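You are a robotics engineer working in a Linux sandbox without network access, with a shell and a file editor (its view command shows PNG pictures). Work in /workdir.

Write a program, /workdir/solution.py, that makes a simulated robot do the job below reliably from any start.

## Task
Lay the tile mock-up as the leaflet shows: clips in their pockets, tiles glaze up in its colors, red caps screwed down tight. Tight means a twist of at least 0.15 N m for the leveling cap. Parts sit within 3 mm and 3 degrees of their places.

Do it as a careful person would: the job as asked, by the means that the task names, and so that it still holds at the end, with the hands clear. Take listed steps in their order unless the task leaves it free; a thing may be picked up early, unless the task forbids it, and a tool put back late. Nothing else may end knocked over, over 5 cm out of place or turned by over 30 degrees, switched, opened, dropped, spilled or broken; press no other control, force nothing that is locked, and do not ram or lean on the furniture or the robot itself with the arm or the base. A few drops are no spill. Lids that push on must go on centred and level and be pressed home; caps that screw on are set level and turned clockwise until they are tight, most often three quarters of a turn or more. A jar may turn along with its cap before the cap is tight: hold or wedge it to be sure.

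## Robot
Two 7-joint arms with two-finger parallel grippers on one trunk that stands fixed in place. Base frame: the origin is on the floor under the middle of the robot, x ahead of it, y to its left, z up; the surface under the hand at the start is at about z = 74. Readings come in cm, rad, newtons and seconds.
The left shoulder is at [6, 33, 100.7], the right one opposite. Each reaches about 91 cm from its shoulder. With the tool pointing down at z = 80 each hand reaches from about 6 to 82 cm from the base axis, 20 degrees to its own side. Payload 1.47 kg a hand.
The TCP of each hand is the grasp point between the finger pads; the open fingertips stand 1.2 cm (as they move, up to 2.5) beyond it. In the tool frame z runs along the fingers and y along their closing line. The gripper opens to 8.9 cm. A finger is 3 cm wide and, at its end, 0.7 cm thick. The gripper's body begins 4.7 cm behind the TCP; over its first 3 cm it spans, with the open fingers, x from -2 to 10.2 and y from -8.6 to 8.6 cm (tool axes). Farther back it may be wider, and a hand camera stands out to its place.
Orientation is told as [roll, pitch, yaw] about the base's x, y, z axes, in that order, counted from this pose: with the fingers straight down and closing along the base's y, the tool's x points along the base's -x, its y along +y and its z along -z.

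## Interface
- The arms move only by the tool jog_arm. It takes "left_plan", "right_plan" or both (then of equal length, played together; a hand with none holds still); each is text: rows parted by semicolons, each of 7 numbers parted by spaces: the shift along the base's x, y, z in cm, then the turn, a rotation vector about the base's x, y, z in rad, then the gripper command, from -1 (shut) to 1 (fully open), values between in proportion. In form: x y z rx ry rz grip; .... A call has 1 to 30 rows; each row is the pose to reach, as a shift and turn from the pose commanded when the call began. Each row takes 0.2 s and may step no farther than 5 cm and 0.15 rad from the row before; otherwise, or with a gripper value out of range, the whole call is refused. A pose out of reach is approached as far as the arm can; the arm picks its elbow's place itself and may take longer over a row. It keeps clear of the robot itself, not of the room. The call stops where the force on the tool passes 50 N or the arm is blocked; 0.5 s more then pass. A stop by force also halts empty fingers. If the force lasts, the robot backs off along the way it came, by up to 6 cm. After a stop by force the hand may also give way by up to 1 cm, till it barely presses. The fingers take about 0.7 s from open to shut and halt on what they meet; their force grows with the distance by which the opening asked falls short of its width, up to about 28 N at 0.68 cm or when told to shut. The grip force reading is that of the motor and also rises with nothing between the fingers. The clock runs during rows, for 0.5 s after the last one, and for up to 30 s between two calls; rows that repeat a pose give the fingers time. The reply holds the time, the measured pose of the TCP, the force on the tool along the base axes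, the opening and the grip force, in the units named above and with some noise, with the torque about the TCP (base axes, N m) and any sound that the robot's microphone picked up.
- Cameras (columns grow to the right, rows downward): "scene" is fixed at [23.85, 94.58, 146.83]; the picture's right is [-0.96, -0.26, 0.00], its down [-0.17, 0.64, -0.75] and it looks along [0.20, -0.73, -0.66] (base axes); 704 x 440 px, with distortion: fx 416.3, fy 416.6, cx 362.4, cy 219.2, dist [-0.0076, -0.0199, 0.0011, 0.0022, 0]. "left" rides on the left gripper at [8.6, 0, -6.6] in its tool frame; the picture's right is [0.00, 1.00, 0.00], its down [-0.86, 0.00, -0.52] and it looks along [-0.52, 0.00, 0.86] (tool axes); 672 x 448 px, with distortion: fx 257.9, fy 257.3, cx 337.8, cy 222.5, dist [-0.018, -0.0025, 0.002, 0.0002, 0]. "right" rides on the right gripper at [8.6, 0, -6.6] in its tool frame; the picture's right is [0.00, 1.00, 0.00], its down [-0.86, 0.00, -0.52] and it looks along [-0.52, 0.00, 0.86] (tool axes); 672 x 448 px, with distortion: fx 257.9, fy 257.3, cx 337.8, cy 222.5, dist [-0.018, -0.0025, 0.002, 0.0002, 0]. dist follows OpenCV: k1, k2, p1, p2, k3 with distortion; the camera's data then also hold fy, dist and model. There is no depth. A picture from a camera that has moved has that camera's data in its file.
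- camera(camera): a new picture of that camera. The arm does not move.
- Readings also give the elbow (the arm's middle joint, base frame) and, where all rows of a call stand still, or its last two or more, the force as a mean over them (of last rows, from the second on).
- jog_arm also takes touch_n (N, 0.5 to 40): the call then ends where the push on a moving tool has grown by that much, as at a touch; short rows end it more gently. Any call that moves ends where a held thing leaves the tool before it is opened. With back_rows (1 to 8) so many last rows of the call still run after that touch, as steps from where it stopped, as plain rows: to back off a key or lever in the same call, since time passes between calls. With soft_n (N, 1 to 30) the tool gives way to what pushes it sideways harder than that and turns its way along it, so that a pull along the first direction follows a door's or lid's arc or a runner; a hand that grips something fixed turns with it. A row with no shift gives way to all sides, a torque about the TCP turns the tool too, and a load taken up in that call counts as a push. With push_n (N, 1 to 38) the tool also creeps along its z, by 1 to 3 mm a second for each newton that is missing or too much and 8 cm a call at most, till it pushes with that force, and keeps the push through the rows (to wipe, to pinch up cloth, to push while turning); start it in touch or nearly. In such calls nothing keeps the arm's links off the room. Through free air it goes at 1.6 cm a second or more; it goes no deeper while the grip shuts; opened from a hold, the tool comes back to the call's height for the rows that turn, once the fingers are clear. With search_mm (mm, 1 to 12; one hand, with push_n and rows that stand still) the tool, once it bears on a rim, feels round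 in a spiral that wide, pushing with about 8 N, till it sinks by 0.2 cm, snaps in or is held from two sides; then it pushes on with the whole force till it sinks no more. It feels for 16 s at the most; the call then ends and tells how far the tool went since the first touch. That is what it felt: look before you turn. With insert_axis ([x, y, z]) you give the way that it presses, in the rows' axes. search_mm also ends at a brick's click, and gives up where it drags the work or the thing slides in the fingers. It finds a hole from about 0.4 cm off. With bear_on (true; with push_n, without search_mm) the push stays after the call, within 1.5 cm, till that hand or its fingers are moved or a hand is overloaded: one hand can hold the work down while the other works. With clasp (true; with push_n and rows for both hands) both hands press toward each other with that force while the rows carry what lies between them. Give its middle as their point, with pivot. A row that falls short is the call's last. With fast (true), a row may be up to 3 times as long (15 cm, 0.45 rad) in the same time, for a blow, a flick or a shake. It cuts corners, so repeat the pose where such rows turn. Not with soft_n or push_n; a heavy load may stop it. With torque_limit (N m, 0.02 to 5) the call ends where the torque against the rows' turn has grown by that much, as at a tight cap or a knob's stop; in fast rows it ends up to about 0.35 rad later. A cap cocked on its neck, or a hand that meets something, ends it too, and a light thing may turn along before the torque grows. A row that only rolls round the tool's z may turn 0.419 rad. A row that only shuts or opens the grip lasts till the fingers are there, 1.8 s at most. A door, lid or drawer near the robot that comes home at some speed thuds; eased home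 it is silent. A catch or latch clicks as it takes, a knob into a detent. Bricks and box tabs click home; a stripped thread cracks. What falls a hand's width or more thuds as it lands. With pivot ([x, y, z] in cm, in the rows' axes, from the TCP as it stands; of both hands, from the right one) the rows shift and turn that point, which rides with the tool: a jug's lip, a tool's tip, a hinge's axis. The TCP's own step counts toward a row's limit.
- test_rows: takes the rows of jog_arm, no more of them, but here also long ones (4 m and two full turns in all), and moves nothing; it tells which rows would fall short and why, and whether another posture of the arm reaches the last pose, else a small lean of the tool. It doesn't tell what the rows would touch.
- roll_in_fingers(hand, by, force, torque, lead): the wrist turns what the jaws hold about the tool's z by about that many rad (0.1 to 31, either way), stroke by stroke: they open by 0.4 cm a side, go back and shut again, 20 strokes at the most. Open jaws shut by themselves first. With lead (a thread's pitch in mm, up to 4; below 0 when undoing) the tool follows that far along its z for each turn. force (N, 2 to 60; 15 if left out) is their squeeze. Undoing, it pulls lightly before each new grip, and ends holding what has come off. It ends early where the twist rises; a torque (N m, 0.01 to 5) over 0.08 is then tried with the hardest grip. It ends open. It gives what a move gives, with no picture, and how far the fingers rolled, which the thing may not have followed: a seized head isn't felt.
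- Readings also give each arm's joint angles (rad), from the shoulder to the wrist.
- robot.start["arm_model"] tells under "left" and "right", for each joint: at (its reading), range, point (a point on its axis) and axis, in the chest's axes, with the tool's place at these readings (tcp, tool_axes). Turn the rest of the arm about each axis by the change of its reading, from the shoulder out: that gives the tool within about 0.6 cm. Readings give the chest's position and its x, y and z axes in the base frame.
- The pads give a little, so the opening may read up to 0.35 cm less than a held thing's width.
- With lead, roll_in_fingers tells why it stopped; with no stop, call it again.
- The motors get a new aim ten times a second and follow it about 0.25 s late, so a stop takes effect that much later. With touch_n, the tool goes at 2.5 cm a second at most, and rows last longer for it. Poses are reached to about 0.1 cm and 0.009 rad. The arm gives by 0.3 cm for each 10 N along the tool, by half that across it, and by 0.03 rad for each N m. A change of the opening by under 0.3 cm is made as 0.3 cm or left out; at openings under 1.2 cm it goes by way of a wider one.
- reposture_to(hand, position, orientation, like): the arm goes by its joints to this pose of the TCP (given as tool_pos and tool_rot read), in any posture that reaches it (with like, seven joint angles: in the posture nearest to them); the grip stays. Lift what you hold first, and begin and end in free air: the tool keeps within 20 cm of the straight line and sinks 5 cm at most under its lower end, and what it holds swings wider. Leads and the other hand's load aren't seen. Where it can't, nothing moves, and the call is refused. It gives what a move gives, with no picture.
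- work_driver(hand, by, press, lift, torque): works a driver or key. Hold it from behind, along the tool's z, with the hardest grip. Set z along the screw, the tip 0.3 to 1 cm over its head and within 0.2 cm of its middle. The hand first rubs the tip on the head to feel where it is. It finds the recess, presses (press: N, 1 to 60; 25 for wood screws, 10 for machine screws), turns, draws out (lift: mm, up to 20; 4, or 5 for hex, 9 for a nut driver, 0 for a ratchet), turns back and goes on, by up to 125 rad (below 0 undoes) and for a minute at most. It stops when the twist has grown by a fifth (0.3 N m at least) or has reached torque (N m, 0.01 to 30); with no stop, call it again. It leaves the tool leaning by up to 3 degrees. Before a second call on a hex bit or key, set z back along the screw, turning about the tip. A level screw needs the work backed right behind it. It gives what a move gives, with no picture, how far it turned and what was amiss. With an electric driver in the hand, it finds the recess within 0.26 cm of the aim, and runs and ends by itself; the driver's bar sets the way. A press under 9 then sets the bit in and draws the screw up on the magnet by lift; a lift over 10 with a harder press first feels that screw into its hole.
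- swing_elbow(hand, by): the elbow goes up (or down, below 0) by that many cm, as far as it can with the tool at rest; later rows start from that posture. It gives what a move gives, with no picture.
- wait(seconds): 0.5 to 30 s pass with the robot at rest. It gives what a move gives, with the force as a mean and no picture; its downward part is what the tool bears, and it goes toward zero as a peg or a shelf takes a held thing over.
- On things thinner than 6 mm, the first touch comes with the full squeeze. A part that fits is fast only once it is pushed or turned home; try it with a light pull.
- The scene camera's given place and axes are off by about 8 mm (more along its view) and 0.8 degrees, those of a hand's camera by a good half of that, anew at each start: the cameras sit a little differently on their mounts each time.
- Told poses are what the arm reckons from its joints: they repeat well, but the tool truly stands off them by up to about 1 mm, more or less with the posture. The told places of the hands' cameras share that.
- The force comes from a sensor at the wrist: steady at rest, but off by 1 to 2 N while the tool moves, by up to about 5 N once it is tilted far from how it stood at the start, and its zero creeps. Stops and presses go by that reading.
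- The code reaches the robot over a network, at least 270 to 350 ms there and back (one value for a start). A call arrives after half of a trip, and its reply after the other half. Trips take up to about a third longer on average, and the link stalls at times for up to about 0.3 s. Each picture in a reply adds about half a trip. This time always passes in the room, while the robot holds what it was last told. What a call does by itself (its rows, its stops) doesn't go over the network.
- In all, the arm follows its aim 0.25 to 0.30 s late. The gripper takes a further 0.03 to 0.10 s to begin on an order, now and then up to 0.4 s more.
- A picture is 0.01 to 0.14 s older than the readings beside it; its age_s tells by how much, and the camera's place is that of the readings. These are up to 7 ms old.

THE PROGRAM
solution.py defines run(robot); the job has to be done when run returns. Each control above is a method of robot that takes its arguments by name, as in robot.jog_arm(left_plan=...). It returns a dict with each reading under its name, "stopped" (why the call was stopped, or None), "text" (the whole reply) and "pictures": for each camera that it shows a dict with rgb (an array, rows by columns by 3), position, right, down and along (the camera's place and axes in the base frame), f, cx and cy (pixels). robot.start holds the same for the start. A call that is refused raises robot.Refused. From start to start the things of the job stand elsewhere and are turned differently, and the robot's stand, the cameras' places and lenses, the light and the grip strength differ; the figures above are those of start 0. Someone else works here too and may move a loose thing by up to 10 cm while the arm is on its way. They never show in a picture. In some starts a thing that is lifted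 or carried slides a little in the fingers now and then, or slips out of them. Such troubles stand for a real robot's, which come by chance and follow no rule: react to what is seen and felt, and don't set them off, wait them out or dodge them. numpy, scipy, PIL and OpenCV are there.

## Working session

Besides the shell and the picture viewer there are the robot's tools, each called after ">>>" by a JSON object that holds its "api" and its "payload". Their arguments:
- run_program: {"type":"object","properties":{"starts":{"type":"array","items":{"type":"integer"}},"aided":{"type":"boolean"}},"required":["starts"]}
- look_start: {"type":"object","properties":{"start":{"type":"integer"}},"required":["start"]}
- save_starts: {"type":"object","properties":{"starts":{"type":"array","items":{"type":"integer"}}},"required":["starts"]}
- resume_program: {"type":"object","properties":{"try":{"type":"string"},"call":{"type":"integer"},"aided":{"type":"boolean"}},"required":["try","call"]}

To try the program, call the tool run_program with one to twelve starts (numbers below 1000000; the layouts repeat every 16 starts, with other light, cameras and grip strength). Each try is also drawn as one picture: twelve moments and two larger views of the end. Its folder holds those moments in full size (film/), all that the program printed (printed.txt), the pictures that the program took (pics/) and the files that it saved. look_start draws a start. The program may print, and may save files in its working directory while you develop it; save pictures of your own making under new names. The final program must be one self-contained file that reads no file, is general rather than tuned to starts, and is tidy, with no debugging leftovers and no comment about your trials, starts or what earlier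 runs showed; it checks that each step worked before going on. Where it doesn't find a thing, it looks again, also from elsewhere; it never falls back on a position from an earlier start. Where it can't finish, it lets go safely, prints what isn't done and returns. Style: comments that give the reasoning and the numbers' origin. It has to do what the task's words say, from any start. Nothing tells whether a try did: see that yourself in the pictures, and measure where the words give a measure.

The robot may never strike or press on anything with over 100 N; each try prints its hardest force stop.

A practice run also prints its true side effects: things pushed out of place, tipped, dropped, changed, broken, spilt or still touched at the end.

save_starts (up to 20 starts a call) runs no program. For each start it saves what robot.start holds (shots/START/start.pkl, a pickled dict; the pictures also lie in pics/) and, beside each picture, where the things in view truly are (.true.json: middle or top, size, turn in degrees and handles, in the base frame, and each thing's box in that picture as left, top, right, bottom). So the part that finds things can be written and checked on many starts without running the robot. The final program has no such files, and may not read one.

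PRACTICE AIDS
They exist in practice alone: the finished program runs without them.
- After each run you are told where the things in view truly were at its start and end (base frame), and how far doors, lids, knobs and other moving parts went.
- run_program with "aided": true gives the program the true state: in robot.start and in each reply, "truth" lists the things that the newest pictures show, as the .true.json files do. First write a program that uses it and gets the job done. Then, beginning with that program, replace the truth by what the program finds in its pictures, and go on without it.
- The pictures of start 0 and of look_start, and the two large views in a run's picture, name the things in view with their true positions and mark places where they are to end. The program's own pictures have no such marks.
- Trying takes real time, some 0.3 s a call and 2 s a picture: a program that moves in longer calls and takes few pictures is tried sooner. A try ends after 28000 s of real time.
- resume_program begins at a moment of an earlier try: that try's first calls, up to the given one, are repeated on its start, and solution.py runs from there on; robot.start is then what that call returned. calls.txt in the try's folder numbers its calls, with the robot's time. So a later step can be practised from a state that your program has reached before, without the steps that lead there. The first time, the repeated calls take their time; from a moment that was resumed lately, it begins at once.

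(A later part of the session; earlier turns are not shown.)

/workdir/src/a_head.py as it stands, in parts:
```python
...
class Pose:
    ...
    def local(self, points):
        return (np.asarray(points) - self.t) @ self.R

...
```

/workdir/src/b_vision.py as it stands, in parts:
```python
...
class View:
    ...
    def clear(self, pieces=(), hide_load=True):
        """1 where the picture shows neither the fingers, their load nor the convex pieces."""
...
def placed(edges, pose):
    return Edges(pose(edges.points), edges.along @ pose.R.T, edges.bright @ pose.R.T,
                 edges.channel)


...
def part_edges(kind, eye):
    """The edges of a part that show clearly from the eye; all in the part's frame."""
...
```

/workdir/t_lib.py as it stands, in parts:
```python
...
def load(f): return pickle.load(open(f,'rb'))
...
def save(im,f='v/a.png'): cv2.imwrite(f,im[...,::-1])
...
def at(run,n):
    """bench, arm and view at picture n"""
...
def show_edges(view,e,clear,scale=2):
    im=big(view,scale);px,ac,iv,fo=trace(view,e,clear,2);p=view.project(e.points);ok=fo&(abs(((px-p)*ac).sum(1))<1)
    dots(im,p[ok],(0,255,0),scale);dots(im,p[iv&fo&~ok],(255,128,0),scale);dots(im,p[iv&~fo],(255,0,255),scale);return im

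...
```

```bash
cd /workdir; grep -v '^  #' runs/024_start1/log.txt | cut -c1-220
```

```text
   SPOT (53.30 14.53 75.52 y-90.3 t0.2) sh1.00 n452/452
SETUP (53.01 15.01 75.40 y-90.0 t0.0) ye(60.39 -20.50 74.00 y13.4 t0.0) s0.91; ca(50.91 -24.91 74.00 y-0.0 t0.0) s0.85; or(71.15 22.10 74.00 y80.5 t0.0) s0.99; ca(61.53 -34.45 74.00 y-0.0 t0.0) s0.85; cl(77.29 -18.94 74.
STEP 0 clip [-3.9  5.5 -0.4] call 64 cpu 24
MOVE CARRY c0.41 left clip w0.4 lean0.00 c0.00 cl(50.16 -6.34 74.00 y93.2 t0.0) s0.91; -> (58.50 18.92 75.00 y-90.0 t0.0)
   seen cl(50.16 -6.33 74.00 y93.3 t0.0) s0.90; op2.6 lift0.00 c0.08
   load clip fresh [ 0.    0.   -0.08] r[-0. -0. -0.] ch0.08 sh1.00 n18/18 TRUE [ 0.01  0.03 -0.06] tilt0
   load clip  [ 0.    0.   -0.01] r[-0.  -0.1 -0. ] ch0.01 sh0.79 n15/19 TRUE [ 0.   -0.02  0.01] tilt0
   board (53.00 15.01 75.46 y-89.9 t0.0) [ 0.01 -0.    0.05] r[0. 0. 0.] sh0.98 n311/317
   aimed lift0.00
   load clip  [0.   0.   0.05] r[-0.   0.1 -0. ] ch0.06 sh1.00 n20/20 TRUE [ 0.03  0.04 -0.08] tilt0
   board (52.98 14.98 75.43 y-90.0 t0.0) [ 0.03 -0.02  0.03] r[ 0.  0. -0.] sh0.97 n219/226
   offset [ 0.04  0.05 -0.06]
   board (52.99 14.99 75.45 y-90.0 t0.0) [-0.01  0.01  0.05] r[0. 0. 0.] sh0.94 n293/311
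   place 0 clip [ 0.01  0.03 -0.05] r[-1.2 -0.8 -0.5] ap0.12 sh1.00 n34/34
STEP 1 clip [11.6  5.5 -0.4] call 78 cpu 25
MOVE CARRY c0.60 left clip w0.4 lean0.00 c0.00 cl(37.31 -18.24 74.00 y85.8 t0.0) s0.78; -> (58.50 3.39 75.00 y-90.0 t0.0)
   seen cl(37.30 -18.22 74.00 y85.9 t0.0) s0.85; op2.6 lift0.00 c0.06
   load clip fresh [ 0.    0.01 -0.08] r[-0.  -0.2 -0. ] ch0.08 sh1.00 n20/20 TRUE [-0.04 -0.04 -0.05] tilt0
   load clip  [ 0.    0.   -0.01] r[-0.  -0.1 -0. ] ch0.01 sh0.75 n15/20 TRUE [ 0.02  0.   -0.03] tilt0
   board (52.98 14.96 75.45 y-90.0 t0.0) [ 0.03 -0.01  0.04] r[ 0.  0. -0.] sh0.99 n249/251
   aimed lift0.00
   load clip  [-0.   -0.    0.05] r[ 0.  0. -0.] ch0.05 sh1.00 n20/20 TRUE [ 0.05 -0.03 -0.05] tilt0
   board (52.98 14.98 75.45 y-90.0 t0.0) [-0.02  0.    0.05] r[0. 0. 0.] sh0.97 n175/180
   offset [ 0.04 -0.02 -0.05]
   board (52.96 14.97 75.45 y-89.9 t0.0) [ 0.01 -0.01  0.05] r[0. 0. 0.] sh0.94 n247/262
   place 1 clip [ 0.01 -0.04 -0.06] r[-1.  -0.2  0.1] ap0.10 sh1.00 n34/34
STEP 2 clip [-11.6  -5.5  -0.4] call 93 cpu 27
MOVE CARRY c0.89 right clip w0.4 lean0.25 c0.50 cl(77.29 -18.94 74.00 y58.2 t0.0) s0.88; -> (47.45 26.57 75.00 y-89.9 t0.0)
   seen cl(77.34 -18.97 74.00 y-121.7 t0.0) s0.87; op2.6 lift0.00 c0.08
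   load clip fresh [ 0.   -0.01 -0.02] r[0.  0.1 0. ] ch0.02 sh1.00 n13/13 TRUE [ 0.02 -0.01 -0.04] tilt0
   load clip  [-0.   -0.    0.02] r[0. 0. 0.] ch0.02 sh0.92 n12/13 TRUE [ 0.02 -0.01  0.02] tilt0
   board (53.00 15.01 75.40 y-90.0 t0.0) [-0.04  0.04 -0.  ] r[ 0.   0.  -0.1] sh0.99 n152/153
   aimed lift0.00
   load clip  [ 0.   -0.   -0.02] r[0.  0.1 0. ] ch0.03 sh1.00 n13/13 TRUE [-0.02  0.02 -0.04] tilt0
   board (53.00 15.01 75.39 y-90.0 t0.0) [ 0.01 -0.   -0.02] r[ 0.  0. -0.] sh1.00 n108/108
   offset [-0.02  0.08  0.02]
   board (52.99 14.99 75.37 y-90.0 t0.0) [ 0.02 -0.01 -0.04] r[0.  0.  0.1] sh0.96 n155/162
   place 2 clip [-0.05  0.07  0.06] r[ 0.  -0.  -0.1] ap0.11 sh1.00 n20/20
STEP 3 clip [ 3.9 -5.5 -0.4] call 108 cpu 27
MOVE CARRY c3.11 right clip w1.3 lean0.55 c3.10 cl(86.77 -19.11 74.00 y103.3 t0.0) s0.87; -> (67.19 -6.61 74.00 y-0.0 t0.0)
   seen cl(86.69 -19.05 74.00 y103.4 t0.0) s0.87; op3.5 lift0.00 c0.01
   load clip fresh [0.   0.   0.02] r[-0.   0.1  0. ] ch0.03 sh0.94 n17/18 TRUE [ 0.04  0.05 -0.04] tilt0
PUT (67.19 -6.61 74.00 y-0.0 t0.0)
   load clip  [-0. -0. -0.] r[-0. -0.  0.] ch0.00 sh0.67 n12/18 TRUE [ 0.    0.02 -0.04] tilt0
MOVE CARRY c0.32 right clip w0.4 lean0.00 c0.00 cl(67.22 -6.56 74.00 y-179.9 t0.0) s0.90; -> (47.49 11.08 75.00 y-90.0 t0.0)
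   seen cl(67.22 -6.52 74.00 y180.0 t0.0) s0.85; op2.6 lift0.00 c0.04
   load clip fresh [-0.   -0.01 -0.04] r[ 0.   0.1 -0. ] ch0.05 sh1.00 n18/18 TRUE [-0.06  0.07 -0.04] tilt0
   load clip  [-0.    0.   -0.03] r[-0.   0.2  0. ] ch0.03 sh0.74 n14/19 TRUE [ 0.03 -0.03 -0.  ] tilt0
   board (53.00 15.00 75.38 y-90.1 t0.0) [-0.01  0.01 -0.02] r[ 0.   0.  -0.1] sh0.97 n280/288
   aimed lift0.00
   load clip  [-0.   -0.    0.01] r[ 0.  0. -0.] ch0.02 sh1.00 n18/18 TRUE [-0.05 -0.08 -0.07] tilt0
   board (53.01 15.02 75.37 y-90.1 t0.0) [-0.02  0.02 -0.04] r[ 0.  0. -0.] sh0.97 n221/227
   offset [-0.03 -0.02  0.02]
   board (53.00 15.03 75.39 y-90.0 t0.0) [-0.01 -0.02 -0.01] r[0.  0.  0.1] sh0.91 n272/299
   place 3 clip [-0.05 -0.05  0.05] r[ 0.9 -0.6  0.6] ap0.12 sh1.00 n34/34
LOOKOVER [53.  15.  75.4] None
   board (53.00 14.98 75.44 y-89.9 t0.0) [0.05 0.01 0.03] r[0.  0.  0.1] sh1.00 n420/421
   board (52.97 15.00 75.46 y-90.0 t0.0) [-0.02 -0.03  0.05] r[ 0.   0.  -0.1] sh0.99 n420/423
   board (52.95 14.98 75.45 y-90.0 t0.0) [ 0.02 -0.02  0.05] r[ 0.  0. -0.] sh0.99 n396/401
   place 0 clip [ 0.06  0.03 -0.02] r[0.9 0.5 0.1] ap0.09 sh1.00 n17/17
   place 1 clip [ 0.05 -0.03 -0.  ] r[-0.1 -0.  -0.2] ap0.07 sh1.00 n17/17
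   place 2 clip [ 0.    0.07 -0.01] r[ 0.2 -0.1 -0.1] ap0.07 sh1.00 n17/17
   place 3 clip [-0.03 -0.05 -0.03] r[-0.1 -1.1  0.2] ap0.10 sh1.00 n49/49
   laid [0, 1, 2, 3] loose ca(61.53 -34.45 74.00 y-0.0 t0.0) s0.85; te(45.69 38.72 74.00 y1.0 t0.0) s0.98; wh(76.58 61.31 74.00 y132.5 t0.0) s0.96; wh(47.63 65.51 74.00 y40.8 t0.0) s0.93; te(67.43 48.40 74.00 y3.8 t0.0) 
STEP 4 yellow [-11.625   8.25    0.   ] call 140 cpu 34
MOVE CARRY c1.65 left yellow w7.2 lean0.00 c0.00 ye(57.73 -10.50 74.00 y99.4 t0.0) s0.83; -> (61.21 26.60 75.40 y-90.0 t0.0)
   seen ye(57.78 -10.80 74.00 y100.2 t0.0) s0.62; op8.8 lift0.00 c0.09
   load yellow fresh [ 0.06 -0.01  0.13] r[-0.3 -3.   0.3] ch0.28 sh0.98 n45/46 TRUE [0.03 0.04 0.01] tilt0
   load yellow  [ 0.03 -0.   -0.04] r[-0.1  0.2  0.2] ch0.06 sh1.00 n46/46 TRUE [ 0.    0.02 -0.05] tilt0
   board (53.02 14.98 75.47 y-90.0 t0.0) [-0.    0.07  0.07] r[0. 0. 0.] sh0.97 n246/253
   aimed lift0.20
   load yellow  [0.01 0.   0.01] r[ 0.1 -0.2  0. ] ch0.03 sh1.00 n45/45 TRUE [ 0.09  0.02 -0.02] tilt0
   board (52.99 14.97 75.47 y-90.0 t0.0) [ 0.01 -0.04  0.07] r[0. 0. 0.] sh0.98 n127/130
   offset [-0.03 -0.03  0.21]
   board (53.04 14.99 75.45 y-90.0 t0.0) [-0.02  0.05  0.05] r[0. 0. 0.] sh0.91 n285/314
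   place 4 yellow [ 0.04 -0.02 -0.06] r[-0.1  0.6 -0.2] ap0.12 sh0.85 n63/74
STEP 5 orange [11.625  8.25   0.   ] call 155 cpu 35
MOVE CARRY c1.54 left orange w7.2 lean0.00 c0.00 or(72.18 10.56 74.00 y23.2 t0.0) s0.97; -> (61.30 3.37 75.40 y-90.0 t0.0)
   seen or(72.29 10.47 74.00 y23.5 t0.0) s0.88; op8.8 lift0.00 c0.08
   load orange fresh [0.14 0.   0.13] r[-0.2 -3.4  0.2] ch0.31 sh1.00 n44/44 TRUE [ 0.06  0.03 -0.01] tilt0
   load orange  [-0. -0.  0.] r[-0.1  0.1  0.1] ch0.01 sh1.00 n44/44 TRUE [ 0.1   0.03 -0.04] tilt0
   board (52.95 15.00 75.47 y-89.9 t0.0) [-0.01 -0.09  0.07] r[0. 0. 0.] sh0.94 n212/225
   aimed lift0.20
   load orange  [-0. -0.  0.] r[-0.   0.1  0. ] ch0.01 sh1.00 n44/44 TRUE [ 0.09  0.01 -0.03] tilt0
   board (52.97 15.00 75.43 y-89.9 t0.0) [0.   0.02 0.03] r[0. 0. 0.] sh0.95 n101/106
   offset [-0.03 -0.03  0.24]
   board (52.98 15.00 75.46 y-89.9 t0.0) [0.   0.   0.05] r[ 0.  0. -0.] sh0.88 n258/293
   place 5 orange [-0.02  0.05 -0.04] r[-1.6  1.  -1. ] ap0.19 sh0.81 n56/69
STEP 6 white [0.   8.25 0.  ] call 170 cpu 37
MOVE CARRY c1.53 left white w5.0 lean0.00 c0.00 wh(47.63 65.51 74.00 y40.8 t0.0) s0.93; -> (61.23 15.01 75.40 y-89.9 t0.0)
   seen wh(47.70 65.54 74.00 y40.6 t0.0) s0.92; op6.6 lift0.00 c0.00
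   load white fresh [ 0.    0.02 -0.05] r[-0.   0.1  0.4] ch0.10 sh1.00 n94/94 TRUE [ 0.08 -0.03 -0.03] tilt0
   load white  [0.01 0.01 0.  ] r[-0.  -0.  -0.1] ch0.02 sh1.00 n94/94 TRUE [-0.06 -0.03 -0.03] tilt0
   board (53.01 14.97 75.44 y-90.0 t0.0) [0.02 0.03 0.04] r[ 0.  0. -0.] sh0.96 n228/237
   aimed lift0.28
   load white  [0.01 0.01 0.  ] r[-0.  -0.1 -0.1] ch0.03 sh1.00 n94/94 TRUE [-0.02 -0.   -0.01] tilt0
   board (53.02 14.97 75.45 y-90.0 t0.0) [0.   0.01 0.05] r[ 0.  0. -0.] sh0.91 n172/189
   offset [-0.01  0.03  0.24]
   board (52.99 14.99 75.43 y-90.0 t0.0) [-0.02 -0.03  0.03] r[ 0.  0. -0.] sh0.90 n309/345
   place 6 white [ 0.01 -0.    0.03] r[ 0.6 -0.3  0.4] ap0.11 sh1.00 n114/114
STEP 7 white [-7.75  2.75  0.  ] call 185 cpu 39
MOVE CARRY c2.29 left white w5.0 lean0.00 c0.00 wh(69.92 35.32 74.00 y87.4 t0.0) s0.99; -> (55.74 22.74 75.40 y-90.0 t0.0)
   seen wh(69.98 35.34 74.00 y87.0 t0.0) s0.95; op6.6 lift0.00 c0.15
   load white fresh [-0.05  0.02 -0.06] r[-0.1  0.   0.3] ch0.10 sh1.00 n95/95 TRUE [-0.03  0.02 -0.02] tilt0
   load white  [0.08 0.   0.  ] r[-0.  -0.2 -0.1] ch0.08 sh0.95 n90/95 TRUE [-0.04  0.01 -0.04] tilt0
   board (52.99 15.00 75.43 y-90.0 t0.0) [-0.   -0.    0.03] r[0.  0.  0.1] sh0.98 n204/208
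   aimed lift0.80
   load white  [ 0.01  0.   -0.  ] r[-0.  0. -0.] ch0.01 sh1.00 n95/95 TRUE [-0.02  0.   -0.06] tilt0
   board (52.97 15.00 75.43 y-89.9 t0.0) [-0.   -0.02  0.02] r[0. 0. 0.] sh0.92 n159/173
   offset [-0.03 -0.11  0.82]
   board (52.98 14.98 75.45 y-90.0 t0.0) [0.02 0.02 0.04] r[ 0.  0. -0.] sh0.84 n244/289
   place 7 white [ 0.09 -0.04  0.05] r[ 0.2 -0.5  0. ] ap0.16 sh1.00 n119/119
STEP 8 teal [7.75 2.75 0.  ] call 202 cpu 41
MOVE CARRY c2.23 left teal w5.0 lean0.00 c0.00 te(45.44 38.67 74.00 y1.0 t0.0) s0.85; -> (55.74 7.23 75.40 y-90.0 t0.0)
   seen te(45.67 38.69 74.00 y0.8 t0.0) s0.95; op6.6 lift0.00 c0.01
   load teal fresh [0.07 0.02 0.  ] r[-0.1 -0.1  0.1] ch0.08 sh1.00 n95/95 TRUE [0.02 0.04 0.01] tilt0
   load teal  [0.01 0.01 0.01] r[-0.1 -0.1 -0. ] ch0.02 sh1.00 n94/94 TRUE [ 0.   -0.01  0.04] tilt0
   board (52.97 14.98 75.44 y-89.9 t0.0) [ 0.01 -0.02  0.04] r[0.  0.  0.1] sh0.97 n234/241
   aimed lift0.84
   load teal  [ 0.01  0.   -0.  ] r[-0.  -0.1  0. ] ch0.02 sh0.98 n93/95 TRUE [0.05 0.03 0.01] tilt0
   board (52.95 15.01 75.45 y-89.9 t0.0) [-0.03 -0.01  0.05] r[0. 0. 0.] sh0.94 n175/187
   offset [ 0.01 -0.09  0.86]
   board (52.94 14.97 75.45 y-89.9 t0.0) [ 0.04 -0.02  0.05] r[ 0.  0. -0.] sh0.87 n335/386
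   place 8 teal [ 0.04 -0.09 -0.03] r[-0.1 -0.1 -0. ] ap0.10 sh1.00 n119/119
STEP 9 orange [-11.625  -2.75    0.   ] call 217 cpu 44
MOVE CARRY c1.52 left orange w7.2 lean0.00 c0.00 or(71.21 22.24 74.00 y80.4 t0.0) s0.85; -> (50.16 26.59 75.40 y-89.9 t0.0)
   seen or(71.17 22.00 74.00 y80.4 t0.0) s0.71; op8.8 lift0.00 c0.00
   load orange fresh [0.11 0.   0.08] r[-0.1 -3.1  0.1] ch0.23 sh0.98 n43/44 TRUE [ 0.05  0.01 -0.03] tilt0
   load orange  [-0. -0.  0.] r[-0.   0.1  0. ] ch0.01 sh1.00 n44/44 TRUE [ 0.13 -0.01 -0.04] tilt0
   board (52.95 14.97 75.43 y-89.9 t0.0) [-0.    0.01  0.03] r[ 0.   0.  -0.1] sh0.90 n205/229
   aimed lift0.28
   load orange  [-0.05  0.    0.05] r[-0.  -0.2  0. ] ch0.08 sh1.00 n45/45 TRUE [0.03 0.02 0.01] tilt0
   board (52.98 14.96 75.44 y-89.9 t0.0) [0.02 0.03 0.04] r[ 0.  0. -0.] sh0.89 n131/148
   offset [-0.05 -0.05  0.27]
   board (52.96 14.98 75.43 y-90.0 t0.0) [-0.02 -0.01  0.03] r[ 0.  0. -0.] sh0.83 n231/279
   place 9 orange [-0.02  0.01  0.07] r[2.8 0.6 0.4] ap0.24 sh0.88 n61/69
STEP 10 yellow [11.625 -2.75   0.   ] call 232 cpu 45
MOVE CARRY c1.88 right yellow w7.2 lean0.00 c0.00 ye(60.56 -20.44 74.00 y13.3 t0.0) s0.77; -> (50.22 3.35 75.40 y-90.0 t0.0)
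   seen ye(60.58 -20.56 74.00 y13.3 t0.0) s0.85; op8.8 lift0.00 c0.16
   load yellow fresh [0.06 0.   0.17] r[-0.1 -2.6  0.1] ch0.28 sh0.98 n45/46 TRUE [-0.01  0.    0.  ] tilt0
   load yellow  [ 0.01 -0.01 -0.  ] r[ 0.  -0.1 -0. ] ch0.01 sh1.00 n46/46 TRUE [-0.06  0.04 -0.02] tilt0
   board (53.00 15.01 75.39 y-90.2 t0.0) [-0.02  0.03 -0.01] r[ 0.   0.  -0.2] sh0.88 n196/224
   aimed lift0.36
   load yellow  [ 0.   -0.01  0.  ] r[ 0.  -0.1  0. ] ch0.01 sh1.00 n46/46 TRUE [ 0.03 -0.02 -0.04] tilt0
   board (53.00 15.03 75.40 y-90.1 t0.0) [-0.02  0.01 -0.  ] r[0.  0.  0.1] sh0.79 n110/140
   offset [0.02 0.03 0.36]
   board (53.00 15.01 75.38 y-90.2 t0.0) [ 0.01 -0.   -0.02] r[ 0.   0.  -0.1] sh0.83 n228/275
   place 10 yellow [ 0.01  0.01 -0.03] r[1.2 0.2 0.2] ap0.10 sh1.00 n74/74
STEP 11 teal [ 0.   -2.75  0.  ] call 248 cpu 47
MOVE CARRY c2.37 left teal w5.0 lean0.00 c0.00 te(67.47 48.41 74.00 y3.3 t0.0) s0.79; -> (50.25 15.02 75.40 y-90.2 t0.0)
   seen te(67.50 48.35 74.00 y3.7 t0.0) s0.86; op6.6 lift0.00 c0.02
   load teal fresh [ 0.02  0.02 -0.01] r[-0.1 -0.1  0.4] ch0.08 sh1.00 n95/95 TRUE [0.02 0.02 0.  ] tilt0
   load teal  [-0.01  0.01  0.03] r[-0.  -0.2 -0. ] ch0.06 sh0.98 n93/95 TRUE [-0.   -0.03  0.  ] tilt0
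   board (52.98 15.01 75.47 y-89.9 t0.0) [ 0.   -0.02  0.07] r[0.  0.  0.2] sh0.89 n216/244
   aimed lift0.88
   load teal  [-0.01  0.01  0.01] r[-0.  -0.1 -0.1] ch0.03 sh0.99 n94/95 TRUE [ 0.03  0.03 -0.04] tilt0
   board (52.94 15.01 75.44 y-90.0 t0.0) [ 0.   -0.03  0.04] r[ 0.  0. -0.] sh0.87 n179/206
   offset [-0.02  0.03  0.92]
   board (52.97 14.98 75.46 y-89.9 t0.0) [0.03 0.03 0.05] r[0. 0. 0.] sh0.78 n305/389
   place 11 teal [0.   0.01 0.02] r[ 0.4 -0.3  0.8] ap0.14 sh0.98 n118/120
STEP 12 teal [-7.75 -8.25  0.  ] call 264 cpu 50
MOVE CARRY c2.68 left teal w5.0 lean0.00 c0.00 te(42.62 49.57 74.00 y37.4 t0.0) s0.64; -> (44.71 22.72 75.40 y-89.9 t0.0)
   seen te(42.78 49.49 74.00 y36.5 t0.0) s0.87; op6.6 lift0.00 c0.02
   load teal fresh [0.   0.02 0.02] r[-0.1 -0.2  0.1] ch0.06 sh0.99 n94/95 TRUE [-0.01  0.02 -0.01] tilt0
   load teal  [0.02 0.01 0.01] r[-0.  -0.1 -0. ] ch0.03 sh1.00 n94/94 TRUE [0.01 0.06 0.  ] tilt0
   board (52.96 14.99 75.41 y-89.9 t0.0) [-0.01 -0.01  0.01] r[ 0.  0. -0.] sh0.87 n226/259
   aimed lift0.92
   load teal  [ 0.05  0.06 -0.19] r[-0.1  1.2  0.2] ch0.37 sh0.93 n87/94 TRUE [ 0.03 -0.03 -0.  ] tilt0
   board (52.97 15.04 75.41 y-89.9 t0.0) [-0.04  0.    0.01] r[0. 0. 0.] sh0.83 n155/187
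   offset [ 0.14 -0.19  1.08]
   board (52.93 15.04 75.39 y-89.9 t0.0) [-0.01 -0.04 -0.02] r[ 0.  0. -0.] sh0.79 n237/300
   place 12 teal [0.05 0.01 0.02] r[ 0.3 -0.4 -0.2] ap0.10 sh1.00 n114/114
STEP 13 white [ 7.75 -8.25  0.  ] call 279 cpu 52
MOVE SLIDE left wh(76.64 61.34 74.00 y132.4 t0.0) s0.85; spot[0. 0. 1.] shift[-4.  0.  0.]
   seen wh(76.64 61.27 74.00 y132.5 t0.0) s0.95; op0.0 lift0.00 c0.40
MOVE CARRY c3.02 left white w5.0 lean0.25 c0.50 wh(72.64 61.27 74.00 y132.5 t0.0) s0.75; -> (44.69 7.28 75.40 y-89.9 t0.0)
SETBACK Setback the left hand can't get at a white tile in fetch take reach_round approach
MOVE CARRY c3.02 left white w5.0 lean0.40 c0.80 wh(72.76 61.21 74.00 y132.4 t0.0) s0.91; -> (44.69 7.28 75.40 y-89.9 t0.0)
   seen wh(72.74 61.26 74.00 y132.4 t0.0) s0.91; op6.6 lift0.00 c0.12
   load white fresh [ 0.03  0.02 -0.07] r[-0.   0.2 -0.2] ch0.10 sh1.00 n73/73 TRUE [0.03 0.01 0.01] tilt0
SETBACK Setback the left hand can't bring a white tile to its place in carry set_tile aim_at
SETBACK Setback the left hand can't bring a white tile to its place in carry set_tile aim_at
PUT (73.19 61.39 74.00 y150.0 t0.0)
   load white  [-0.1  -0.01  0.12] r[-0.   1.5  0.1] ch0.33 sh0.94 n73/78 TRUE [0.03 0.   0.07] tilt0
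LOOKOVER [44.7  7.3 75.4] None
   board (52.97 15.01 75.37 y-89.8 t0.0) [ 0.04  0.04 -0.04] r[0.  0.  0.1] sh0.89 n403/452
   board (52.96 15.00 75.43 y-89.9 t0.0) [ 0.01 -0.01  0.02] r[ 0.   0.  -0.1] sh0.90 n416/463
   board (52.93 15.00 75.41 y-89.9 t0.0) [ 0.   -0.03  0.01] r[0. 0. 0.] sh0.86 n330/382
   place 4 yellow [ 0.08 -0.1  -0.01] r[ 1.5 -0.6 -0.8] ap0.22 sh1.00 n47/47
   place 5 orange [-0.01 -0.08 -0.06] r[4.5 0.8 0.7] ap0.33 sh1.00 n29/29
   place 5 orange [-0.07  0.01  0.02] r[-1.1 -1.9  1. ] ap0.22 sh0.93 n13/14
   place 5 orange [-0.04  0.03 -0.03] r[-0.7 -0.  -0.4] ap0.10 sh0.97 n65/67
   place 6 white [0.01 0.02 0.  ] r[-0.2  0.   0.5] ap0.09 sh1.00 n92/92
   place 7 white [ 0.05 -0.02  0.  ] r[ 0.2 -0.2 -0.2] ap0.08 sh1.00 n119/119
   place 8 teal [ 0.02 -0.08  0.04] r[-1.  -0.2  0.2] ap0.13 sh0.75 n83/111
   place 9 orange [ 0.12  0.09 -0.06] r[-1.   1.7  1.7] ap0.33 sh1.00 n38/38
   place 9 orange [ 0.19  0.04 -0.02] r[-0.1  2.1  0.4] ap0.29 sh0.98 n61/62
   place 10 yellow [-0.   -0.16  0.21] r[ 1.9  0.2 -0.7] ap0.37 sh1.00 n74/74
   place 10 yellow [-0.    0.04  0.19] r[-0.8 -0.1 -0.6] ap0.23 sh1.00 n74/74
   place 11 teal [ 0.05 -0.13  0.17] r[-0.3 -0.6  0.2] ap0.28 sh1.00 n114/114
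   place 12 teal [-0.04 -0.    0.03] r[ 0.6 -0.3 -0.4] ap0.11 sh0.89 n47/52
   laid [0, 1, 2, 3, 4, 5, 6, 7, 8, 9, 10, 11, 12] loose ca(61.57 -34.51 74.00 y-0.0 t0.0) s0.85; ca(51.00 -24.93 74.00 y-0.0 t0.0) s0.80; ca(52.79 -34.55 74.00 y-0.0 t0.0) s0.72; wh(73.20 61.49 74.00 y150.0 t0.0) s0.90;
MOVE CARRY c2.69 left white w5.0 lean0.25 c0.50 wh(73.20 61.49 74.00 y150.0 t0.0) s0.90; -> (44.69 7.23 75.40 y-89.9 t0.0)
   seen wh(73.20 61.47 74.00 y150.2 t0.0) s0.92; op6.6 lift0.00 c0.09
   load white fresh [ 0.03  0.02 -0.04] r[-0.1  0.4  0. ] ch0.12 sh1.00 n83/83 TRUE [ 0.03 -0.01  0.02] tilt0
   load white  [ 0.11  0.05 -0.17] r[-0.  -2.5 -0.5] ch0.54 sh0.92 n73/79 TRUE [ 0.03 -0.03 -0.04] tilt0
   board (52.92 15.06 75.41 y-89.9 t0.0) [-0.07 -0.01  0.01] r[0. 0. 0.] sh0.89 n190/213
SETBACK Setback the left hand can't bring a white tile to its place in carry set_tile aim_at
SETBACK Setback the left hand can't bring a white tile to its place in carry set_tile aim_at
PUT (55.19 -6.61 74.00 y-0.0 t0.0)
   load white  [-0.08 -0.05  0.15] r[0.  2.  0.5] ch0.45 sh0.99 n82/83 TRUE [ 0.02 -0.1   0.21] tilt2
LOOKOVER [44.7  7.3 75.4] None
   board (52.93 14.99 75.40 y-89.9 t0.0) [ 0.07  0.02 -0.  ] r[ 0.  0. -0.] sh0.89 n343/384
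   board (52.91 15.00 75.41 y-89.9 t0.0) [-0.01 -0.03  0.01] r[0. 0. 0.] sh0.89 n413/463
   board (52.97 14.98 75.40 y-89.8 t0.0) [ 0.02  0.06 -0.  ] r[0.  0.  0.1] sh0.89 n407/455
   place 4 yellow [0. 0. 0.] r[0. 0. 0.] ap0.00 sh0.00 n0/0
   place 4 yellow [-0.01 -0.01  0.01] r[ 0.  -0.4 -0.1] ap0.04 sh1.00 n34/34
   place 5 orange [-0.04  0.06 -0.06] r[-0.5 -0.1 -0.2] ap0.12 sh0.99 n66/67
   place 6 white [0.03 0.01 0.  ] r[-0.4  0.1  0.4] ap0.08 sh1.00 n68/68
   place 7 white [ 0.08 -0.01 -0.  ] r[ 0.1  0.1 -0.1] ap0.10 sh1.00 n29/29
   place 8 teal [ 0.01 -0.07 -0.  ] r[0.9 0.5 0.3] ap0.16 sh1.00 n119/119
   place 9 orange [0. 0. 0.] r[0. 0. 0.] ap0.00 sh0.00 n0/0
   place 9 orange [0.22 0.03 0.01] r[-0.1  2.   0.3] ap0.30 sh1.00 n59/59
   place 9 orange [ 0.12  0.08 -0.07] r[-0.6  1.7  1.6] ap0.32 sh1.00 n40/40
   place 10 yellow [-0.16 -0.02  0.21] r[ 0.1  1.2 -0.5] ap0.33 sh1.00 n74/74
   place 10 yellow [-0.    0.05  0.19] r[-0.9 -0.1 -0.6] ap0.25 sh1.00 n74/74
   place 11 teal [0.01 0.01 0.09] r[0.7 0.3 0.9] ap0.20 sh1.00 n85/85
   place 12 teal [ 0.06  0.04 -0.04] r[ 0.9 -1.2 -0.2] ap0.25 sh1.00 n55/55
   laid [0, 1, 2, 3, 4, 5, 6, 7, 8, 9, 10, 11, 12] loose ca(61.57 -34.51 74.00 y-0.0 t0.0) s0.85; ca(52.79 -34.55 74.00 y-0.0 t0.0) s0.72; ca(50.94 -25.02 74.00 y-0.0 t0.0) s0.80; wh(55.24 -6.58 74.00 y-0.5 t0.0) s0.96; 
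MOVE CARRY c2.81 right white w5.0 lean0.00 c0.00 wh(55.24 -6.58 74.00 y-0.5 t0.0) s0.96; -> (44.75 7.21 75.40 y-89.8 t0.0)
   seen wh(55.26 -6.56 74.00 y-0.7 t0.0) s0.88; op6.6 lift0.00 c0.77
   load white fresh [ 0.03 -0.02  0.02] r[ 0.  -0.1  0.2] ch0.05 sh0.99 n94/95 TRUE [-0.1   0.    0.01] tilt0
   load white  [-0.02 -0.01  0.01] r[ 0. -0.  0.] ch0.03 sh0.91 n86/95 TRUE [ 0.   -0.04  0.04] tilt0
   board (52.96 14.98 75.35 y-89.9 t0.0) [-0.   -0.01 -0.05] r[ 0.   0.  -0.1] sh0.90 n228/253
   aimed lift0.96
   load white  [-0.03 -0.    0.01] r[-0. -0. -0.] ch0.04 sh0.98 n93/95 TRUE [ 0.02 -0.03 -0.04] tilt0
   board (52.98 14.99 75.36 y-89.9 t0.0) [-0.    0.02 -0.04] r[ 0.  0. -0.] sh0.77 n135/175
   offset [ 0.05 -0.01  0.9 ]
   board (52.98 14.99 75.34 y-89.8 t0.0) [-0.01 -0.   -0.07] r[0.  0.  0.1] sh0.84 n251/299
   place 13 white [ 0.03 -0.05  0.05] r[-0.1  0.3 -0.1] ap0.11 sh1.00 n120/120
LOOKOVER [53.  15.  75.4] None
   board (52.97 14.98 75.42 y-89.9 t0.0) [ 0.01 -0.01  0.02] r[ 0.   0.  -0.1] sh0.95 n546/573
   board (52.97 15.01 75.47 y-89.9 t0.0) [-0.03 -0.    0.06] r[ 0.  0. -0.] sh0.92 n529/575
   board (52.91 14.97 75.44 y-90.0 t0.0) [ 0.04 -0.06  0.04] r[ 0.  0. -0.] sh0.91 n463/509
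   place 4 yellow [ 0.06 -0.01  0.02] r[ 0.1 -0.6 -0.2] ap0.09 sh1.00 n74/74
   place 5 orange [-0.09 -0.05  0.08] r[0.8 0.2 0.1] ap0.17 sh0.91 n62/68
   place 6 white [0.03 0.01 0.04] r[0.  0.1 0.5] ap0.10 sh1.00 n118/118
   place 7 white [ 0.06 -0.04  0.03] r[ 0.6 -0.3 -0.1] ap0.13 sh1.00 n119/119
   place 8 teal [-0.01 -0.05 -0.01] r[ 0.8 -0.2 -0.1] ap0.10 sh1.00 n119/119
   place 9 orange [ 0.4 -0.   0.1] r[1.1 1.5 0.3] ap0.48 sh1.00 n43/43
   place 9 orange [-0.12 -0.07 -0.06] r[0.4 0.6 0.4] ap0.17 sh1.00 n48/48
   place 10 yellow [-0.09  0.03  0.14] r[ 1.4  1.5 -0.3] ap0.30 sh1.00 n54/54
   place 10 yellow [-0.05  0.02 -0.01] r[ 0.  -0.2 -0.5] ap0.09 sh1.00 n74/74
   place 11 teal [-0.01  0.01  0.08] r[ 1.1 -0.3  0.9] ap0.21 sh1.00 n122/122
   place 12 teal [ 0.02  0.02 -0.02] r[-0.2 -0.1 -0.2] ap0.06 sh1.00 n107/107
   place 13 white [ 0.03 -0.01  0.01] r[-0.1 -0.4  0. ] ap0.08 sh1.00 n75/75
   laid [0, 1, 2, 3, 4, 5, 6, 7, 8, 9, 10, 11, 12, 13] loose ca(61.57 -34.51 74.00 y-0.0 t0.0) s0.85; ca(52.79 -34.55 74.00 y-0.0 t0.0) s0.72; ca(51.00 -24.91 74.00 y-0.0 t0.0) s0.76; ca(43.00 -11.17 74.00 y-0.0 t0.0) s0
STEP 14 cap [-3.9  5.5  1. ] call 347 cpu 63
MOVE CARRY c0.40 left cap w2.9 lean0.00 c0.00 ca(43.00 -11.17 74.00 y-0.0 t0.0) s0.81; -> (58.41 18.87 76.40 y-90.0 t0.0)
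   seen ca(43.05 -11.05 74.00 y-0.0 t0.0) s0.85; op5.1 lift0.00 c0.01
   load cap fresh [ 0.04  0.02 -0.02] r[-0.   0.3  0. ] ch0.06 sh0.99 n67/68 TRUE [ -4.97 -15.42  -0.59] tilt0
   load cap  [ 0.02  0.   -0.02] r[-0.   0.1  0. ] ch0.03 sh0.99 n67/68 TRUE [-0.04  0.14  4.43] tilt0
   board (53.00 14.98 75.50 y-89.9 t0.0) [-0.01  0.1   0.1 ] r[0.  0.  0.1] sh0.90 n361/399
   aimed lift0.00
   load cap  [ 0.03  0.   -0.03] r[0.  0.1 0. ] ch0.05 sh0.96 n65/68 TRUE [0.1  0.05 1.73] tilt0
   board (53.02 14.96 75.47 y-89.9 t0.0) [0.02 0.02 0.07] r[ 0.  0. -0.] sh0.83 n288/346
   offset [ 0.01 -0.03  0.8 ]
   board (52.96 14.97 75.42 y-89.7 t0.0) [-0.01 -0.06  0.01] r[0.  0.  0.2] sh0.72 n275/381
   place 14 cap [-0.03  0.01 -0.06] r[ 0.  -0.3 -0. ] ap0.07 sh0.98 n92/94
STEP 15 cap [11.6  5.5  1. ] call 362 cpu 64
MOVE CARRY c0.31 right cap w2.9 lean0.00 c0.00 ca(61.57 -34.51 74.00 y-0.0 t0.0) s0.85; -> (58.52 3.40 76.40 y-89.7 t0.0)
   seen ca(61.55 -34.43 74.00 y-0.0 t0.0) s0.85; op5.1 lift0.00 c0.00
   load cap fresh [-0.   -0.01 -0.02] r[ 0.  -0.1  0. ] ch0.03 sh1.00 n64/64 TRUE [-8.79  0.17  0.03] tilt0
   load cap  [-0. -0. -0.] r[0.  0.2 0. ] ch0.01 sh1.00 n65/65 TRUE [-0.11 -0.08  4.46] tilt0
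   board (52.94 15.00 75.44 y-89.9 t0.0) [-0.03 -0.02  0.03] r[ 0.   0.  -0.1] sh0.90 n235/260
   aimed lift0.00
   load cap  [-0. -0. -0.] r[0.1 0.2 0. ] ch0.01 sh1.00 n65/65 TRUE [0.03 0.01 1.7 ] tilt0
   board (52.97 15.01 75.44 y-89.9 t0.0) [-0.01  0.03  0.04] r[ 0.  0. -0.] sh0.88 n201/228
   offset [-0.04  0.09  0.81]
   board (53.03 15.01 75.39 y-89.9 t0.0) [ 0.    0.06 -0.01] r[ 0.  0. -0.] sh0.90 n219/242
   place 15 cap [ 0.01  0.01 -0.01] r[-0.  0. -0.] ap0.02 sh1.00 n92/92
STEP 16 cap [-11.6  -5.5   1. ] call 378 cpu 65
MOVE CARRY c0.02 right cap w2.9 lean0.00 c0.00 ca(50.98 -24.93 74.00 y-0.0 t0.0) s0.85; -> (49.19 -6.61 74.00 y-0.0 t0.0)
   seen ca(51.00 -24.88 74.00 y-0.0 t0.0) s0.84; op5.1 lift0.00 c0.02
   load cap fresh [-0.01 -0.01 -0.03] r[ 0.   0.1 -0. ] ch0.04 sh0.98 n64/65 TRUE [1.74 9.71 0.05] tilt0
PUT (49.19 -6.61 74.00 y-0.0 t0.0)
   load cap  [-0.01  0.01  0.01] r[0.  0.1 0. ] ch0.01 sh0.98 n65/66 TRUE [9.98 1.14 5.42] tilt0
MOVE CARRY c0.21 left cap w2.9 lean0.00 c0.00 ca(49.21 -6.66 74.00 y-89.8 t0.0) s0.90; -> (47.51 26.60 76.40 y-89.9 t0.0)
   seen ca(49.20 -6.66 74.00 y-89.8 t0.0) s0.85; op5.1 lift0.00 c0.00
   load cap fresh [-0.    0.02 -0.02] r[-0.   0.2  0. ] ch0.03 sh0.97 n66/68 TRUE [-6.33 -7.94 -0.53] tilt0
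   load cap  [ 0.02  0.   -0.02] r[ 0.   0.4 -0. ] ch0.06 sh0.97 n67/69 TRUE [ 0.02 -0.04  4.51] tilt0
   board (52.95 14.97 75.41 y-89.9 t0.0) [ 0.04 -0.08  0.01] r[ 0.  0. -0.] sh0.81 n304/375
   aimed lift0.00
   load cap  [ 0.03  0.   -0.03] r[ 0.   0.3 -0. ] ch0.05 sh0.94 n65/69 TRUE [-0.01  0.03  1.71] tilt0
   board (52.94 14.98 75.39 y-89.8 t0.0) [-0.01 -0.01 -0.02] r[0.  0.  0.1] sh0.83 n265/318
   offset [0.04 0.09 0.88]
   board (52.97 14.99 75.40 y-89.9 t0.0) [-0.01  0.03 -0.  ] r[ 0.   0.  -0.1] sh0.76 n210/278
   place 16 cap [0.01 0.01 0.  ] r[-0.3 -0.4 -0. ] ap0.03 sh0.99 n93/94
STEP 17 cap [ 3.9 -5.5  1. ] call 405 cpu 67
MOVE CARRY c0.34 right cap w2.9 lean0.00 c0.00 ca(52.78 -34.51 74.00 y-0.0 t0.0) s0.84; -> (47.47 11.08 76.40 y-89.9 t0.0)
   seen ca(52.76 -34.54 74.00 y-0.0 t0.0) s0.85; op5.1 lift0.00 c0.00
   load cap fresh [ 0.06 -0.   -0.05] r[ 0.1  0.2 -0. ] ch0.09 sh1.00 n65/65 TRUE [ 0.   -0.02 -0.07] tilt0
   load cap  [ 0.01  0.   -0.01] r[0.1 0.1 0. ] ch0.02 sh1.00 n65/65 TRUE [ 0.07 -0.06 -0.07] tilt0
   board (52.95 14.98 75.35 y-89.9 t0.0) [ 0.01 -0.02 -0.05] r[0. 0. 0.] sh0.90 n322/357
   aimed lift0.00
   load cap  [ 0.01  0.   -0.01] r[0.  0.2 0. ] ch0.03 sh1.00 n65/65 TRUE [-0.   -0.03 -0.03] tilt0
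   board (52.98 14.98 75.35 y-89.9 t0.0) [ 0.01  0.03 -0.05] r[ 0.  0. -0.] sh0.89 n250/281
   offset [-0.05  0.05  0.86]
   board (53.00 14.99 75.40 y-89.9 t0.0) [-0.02  0.01 -0.  ] r[0. 0. 0.] sh0.86 n318/369
   place 17 cap [-0.03  0.09  0.06] r[0.3 0.1 0. ] ap0.12 sh0.99 n91/92
LOOKOVER [53.  15.  75.4] None
   board (52.98 15.00 75.43 y-89.8 t0.0) [-0.   -0.02  0.03] r[0.  0.  0.1] sh0.92 n498/539
   board (52.96 15.00 75.44 y-89.9 t0.0) [-0.01 -0.02  0.03] r[ 0.   0.  -0.1] sh0.92 n501/542
   board (52.93 14.94 75.46 y-89.9 t0.0) [ 0.06 -0.02  0.05] r[0.  0.  0.1] sh0.86 n399/465
   place 4 yellow [ 0.06 -0.01  0.02] r[ 0.3 -0.8 -0.3] ap0.11 sh1.00 n74/74
   place 10 yellow [-0.1   0.    0.17] r[ 1.5  1.8 -0.5] ap0.35 sh1.00 n55/55
   place 10 yellow [-0.05  0.01  0.01] r[-0.1 -0.2 -0.6] ap0.09 sh1.00 n74/74
   place 14 cap [-0.04  0.07 -0.12] r[-0.5 -0.6 -0. ] ap0.17 sh0.99 n94/95
   place 15 cap [-0.02 -0.    0.02] r[-0.7  0.   0. ] ap0.04 sh0.99 n91/92
   place 16 cap [-0.04  0.03 -0.04] r[-0.2 -0.5  0. ] ap0.08 sh0.86 n31/36
   place 17 cap [-0.02  0.03  0.05] r[ 0.4 -0.5 -0. ] ap0.07 sh1.00 n75/75
   laid [0, 1, 2, 3, 4, 5, 6, 7, 8, 9, 10, 11, 12, 13, 14, 15, 16, 17] loose wh(31.58 8.98 74.00 y90.0 t0.0) s0.64;
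END call 429 cpu 70
```

View /workdir/runs/024_start1/film.png

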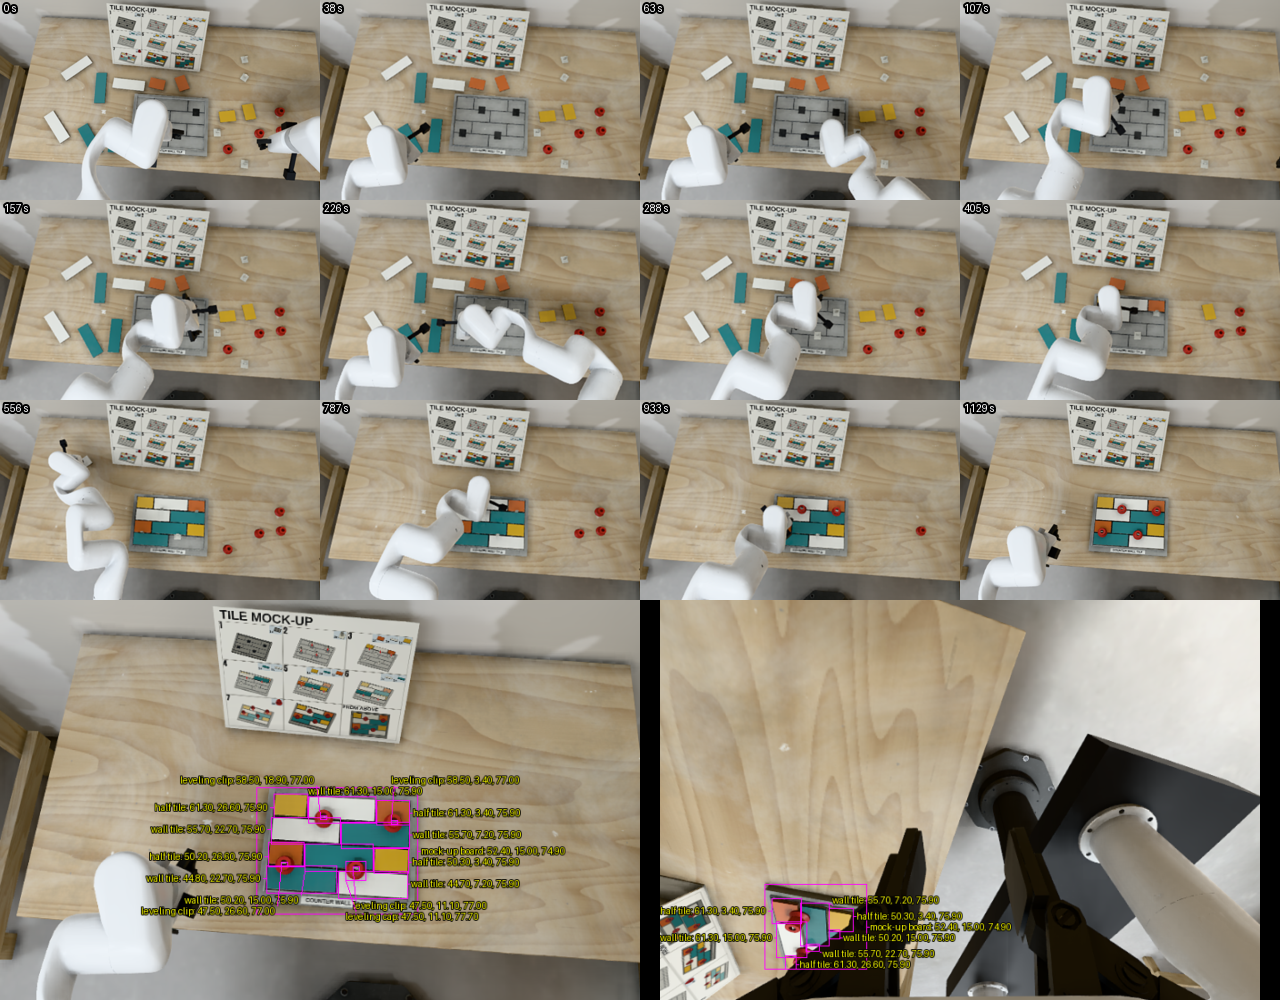

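```bash
cd /workdir; ls -la --time-style=full-iso runs/024_start1 | head -20; ls -la --time-style=full-iso solution.py; grep -n -B3 'ch0.37\|ch0.33 sh0.94\|ch0.54\|ch0.45' runs/024_start1/log.txt | grep camera
```

```text
total 135152
drwxr-xr-x  4 agent agent      4096 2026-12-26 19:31:39.235421722 +0000 .
drwxr-xr-x 47 agent agent      4096 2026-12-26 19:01:40.435345851 +0000 ..
-rw-r--r--  1 agent agent      8355 1970-01-01 00:00:00.000000000 +0000 calls.txt
-rw-r--r--  1 agent agent   3367627 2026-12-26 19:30:42.257247432 +0000 ctx.pkl
drwxr-xr-x  2 agent agent      4096 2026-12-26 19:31:39.195421720 +0000 film
-rw-r--r--  1 agent agent   1599572 1970-01-01 00:00:00.000000000 +0000 film.png
-rw-r--r--  1 agent agent     69576 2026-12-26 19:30:48.699670670 +0000 log.txt
drwxr-xr-x  2 agent agent     12288 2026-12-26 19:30:42.238745149 +0000 pics
-rw-r--r--  1 agent agent        54 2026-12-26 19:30:43.955419390 +0000 printed.txt
-rw-r--r--  1 agent agent 132616692 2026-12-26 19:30:48.699670670 +0000 rec.pkl
-rw-r--r--  1 agent agent    126637 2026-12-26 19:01:40.442993440 +0000 solution.py
-rw-r--r--  1 agent agent     23567 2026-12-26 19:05:00.180805604 +0000 state0.pkl
-rw-r--r--  1 agent agent     24956 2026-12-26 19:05:34.117130037 +0000 state1.pkl
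-rw-r--r--  1 agent agent     28214 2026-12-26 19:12:26.789085523 +0000 state10.pkl
-rw-r--r--  1 agent agent     28217 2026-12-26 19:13:01.421971934 +0000 state11.pkl
-rw-r--r--  1 agent agent     28351 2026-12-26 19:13:48.424666343 +0000 state12.pkl
-rw-r--r--  1 agent agent     28357 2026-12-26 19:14:34.471378499 +0000 state13.pkl
-rw-r--r--  1 agent agent     36171 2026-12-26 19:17:58.207508092 +0000 state14.pkl
-rw-r--r--  1 agent agent     37195 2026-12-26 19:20:48.745940140 +0000 state15.pkl
-rw-r--r-- 1 agent agent 126637 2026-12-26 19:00:18.031342375 +0000 solution.py
443-  #276 camera left 
478-  #295 camera left 
517-  #312 camera left 
524-  #314 camera left 
```

```bash
cd /workdir; nproc; uptime; for r in 018_start0 018_start5 018_start7 024_start1; do echo $r; ls -l --time-style=full-iso -tr runs/$r/solution.py runs/$r/state*.pkl runs/$r/log.txt | awk '{printf "%s ", substr($7,1,8)}'; echo; done; ps aux --sort=-%cpu | head -5; df -h /workdir | tail -1
```

```text
2
 19:32:30 up  4:04,  0 users,  load average: 0.00, 0.00, 0.03
018_start0
17:13:54 17:17:20 17:17:54 17:18:35 17:19:13 17:19:50 17:20:32 17:21:12 17:21:58 17:22:49 17:23:33 17:24:16 17:24:58 17:27:01 17:27:45 17:28:35 17:31:37 17:34:40 17:37:43 17:41:38 
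018_start5
17:13:53 17:16:04 17:16:44 17:17:20 17:18:04 17:18:48 17:19:26 17:20:03 17:20:46 17:26:36 
018_start7
17:13:54 17:17:14 17:17:47 17:18:20 17:18:52 17:19:31 17:20:16 17:20:53 17:21:35 17:22:27 17:23:09 17:23:52 17:24:30 17:26:01 17:26:39 17:27:58 17:31:18 17:34:23 17:36:16 
024_start1
19:01:40 19:05:00 19:05:34 19:06:10 19:06:46 19:08:27 19:09:07 19:09:47 19:10:31 19:11:16 19:11:53 19:12:26 19:13:01 19:13:48 19:14:34 19:17:58 19:20:48 19:23:42 19:27:08 19:30:48 
USER       PID %CPU %MEM    VSZ   RSS TTY      STAT START   TIME COMMAND
root         1  0.3  0.3  65904 13832 ?        S<Ll 15:28   0:44 /process_api --firecracker-init --addr 0.0.0.0:2024 --max-ws-buffer-size 32768 --block-local-connections --log-vsock-port 5002 --control-vsock-port 5001 --listen-vsock-port 2024 --tcp-readiness-only --auth-required
root      2058  0.2  0.0      0     0 ?        I    16:29   0:27 [kdamond.0]
root      4432  0.0  0.0      0     0 ?        I    18:17   0:01 [kworker/1:1-virtio_vsock]
/dev/vda        252G  3.9G   78G   5% /
```

```bash
cd /workdir
cat > t_load.py <<'EOF'
from t_lib import *
run='024_start1'
ims=[]
for n in (276,295,312,314):
    b,arm,v=at(run,n);kind,pose=arm.load.kind,arm.load.pose
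    e=placed(placed(part_edges(kind,pose.local(arm.pose.local(v.pose.t))),pose),arm.pose)
    im=show_edges(v,e,v.clear(hide_load=False),2);ims.append(im[100:,350:1000])
save(np.hstack(ims)[::1])
EOF
python3 t_load.py
```

```text
(no output)
```

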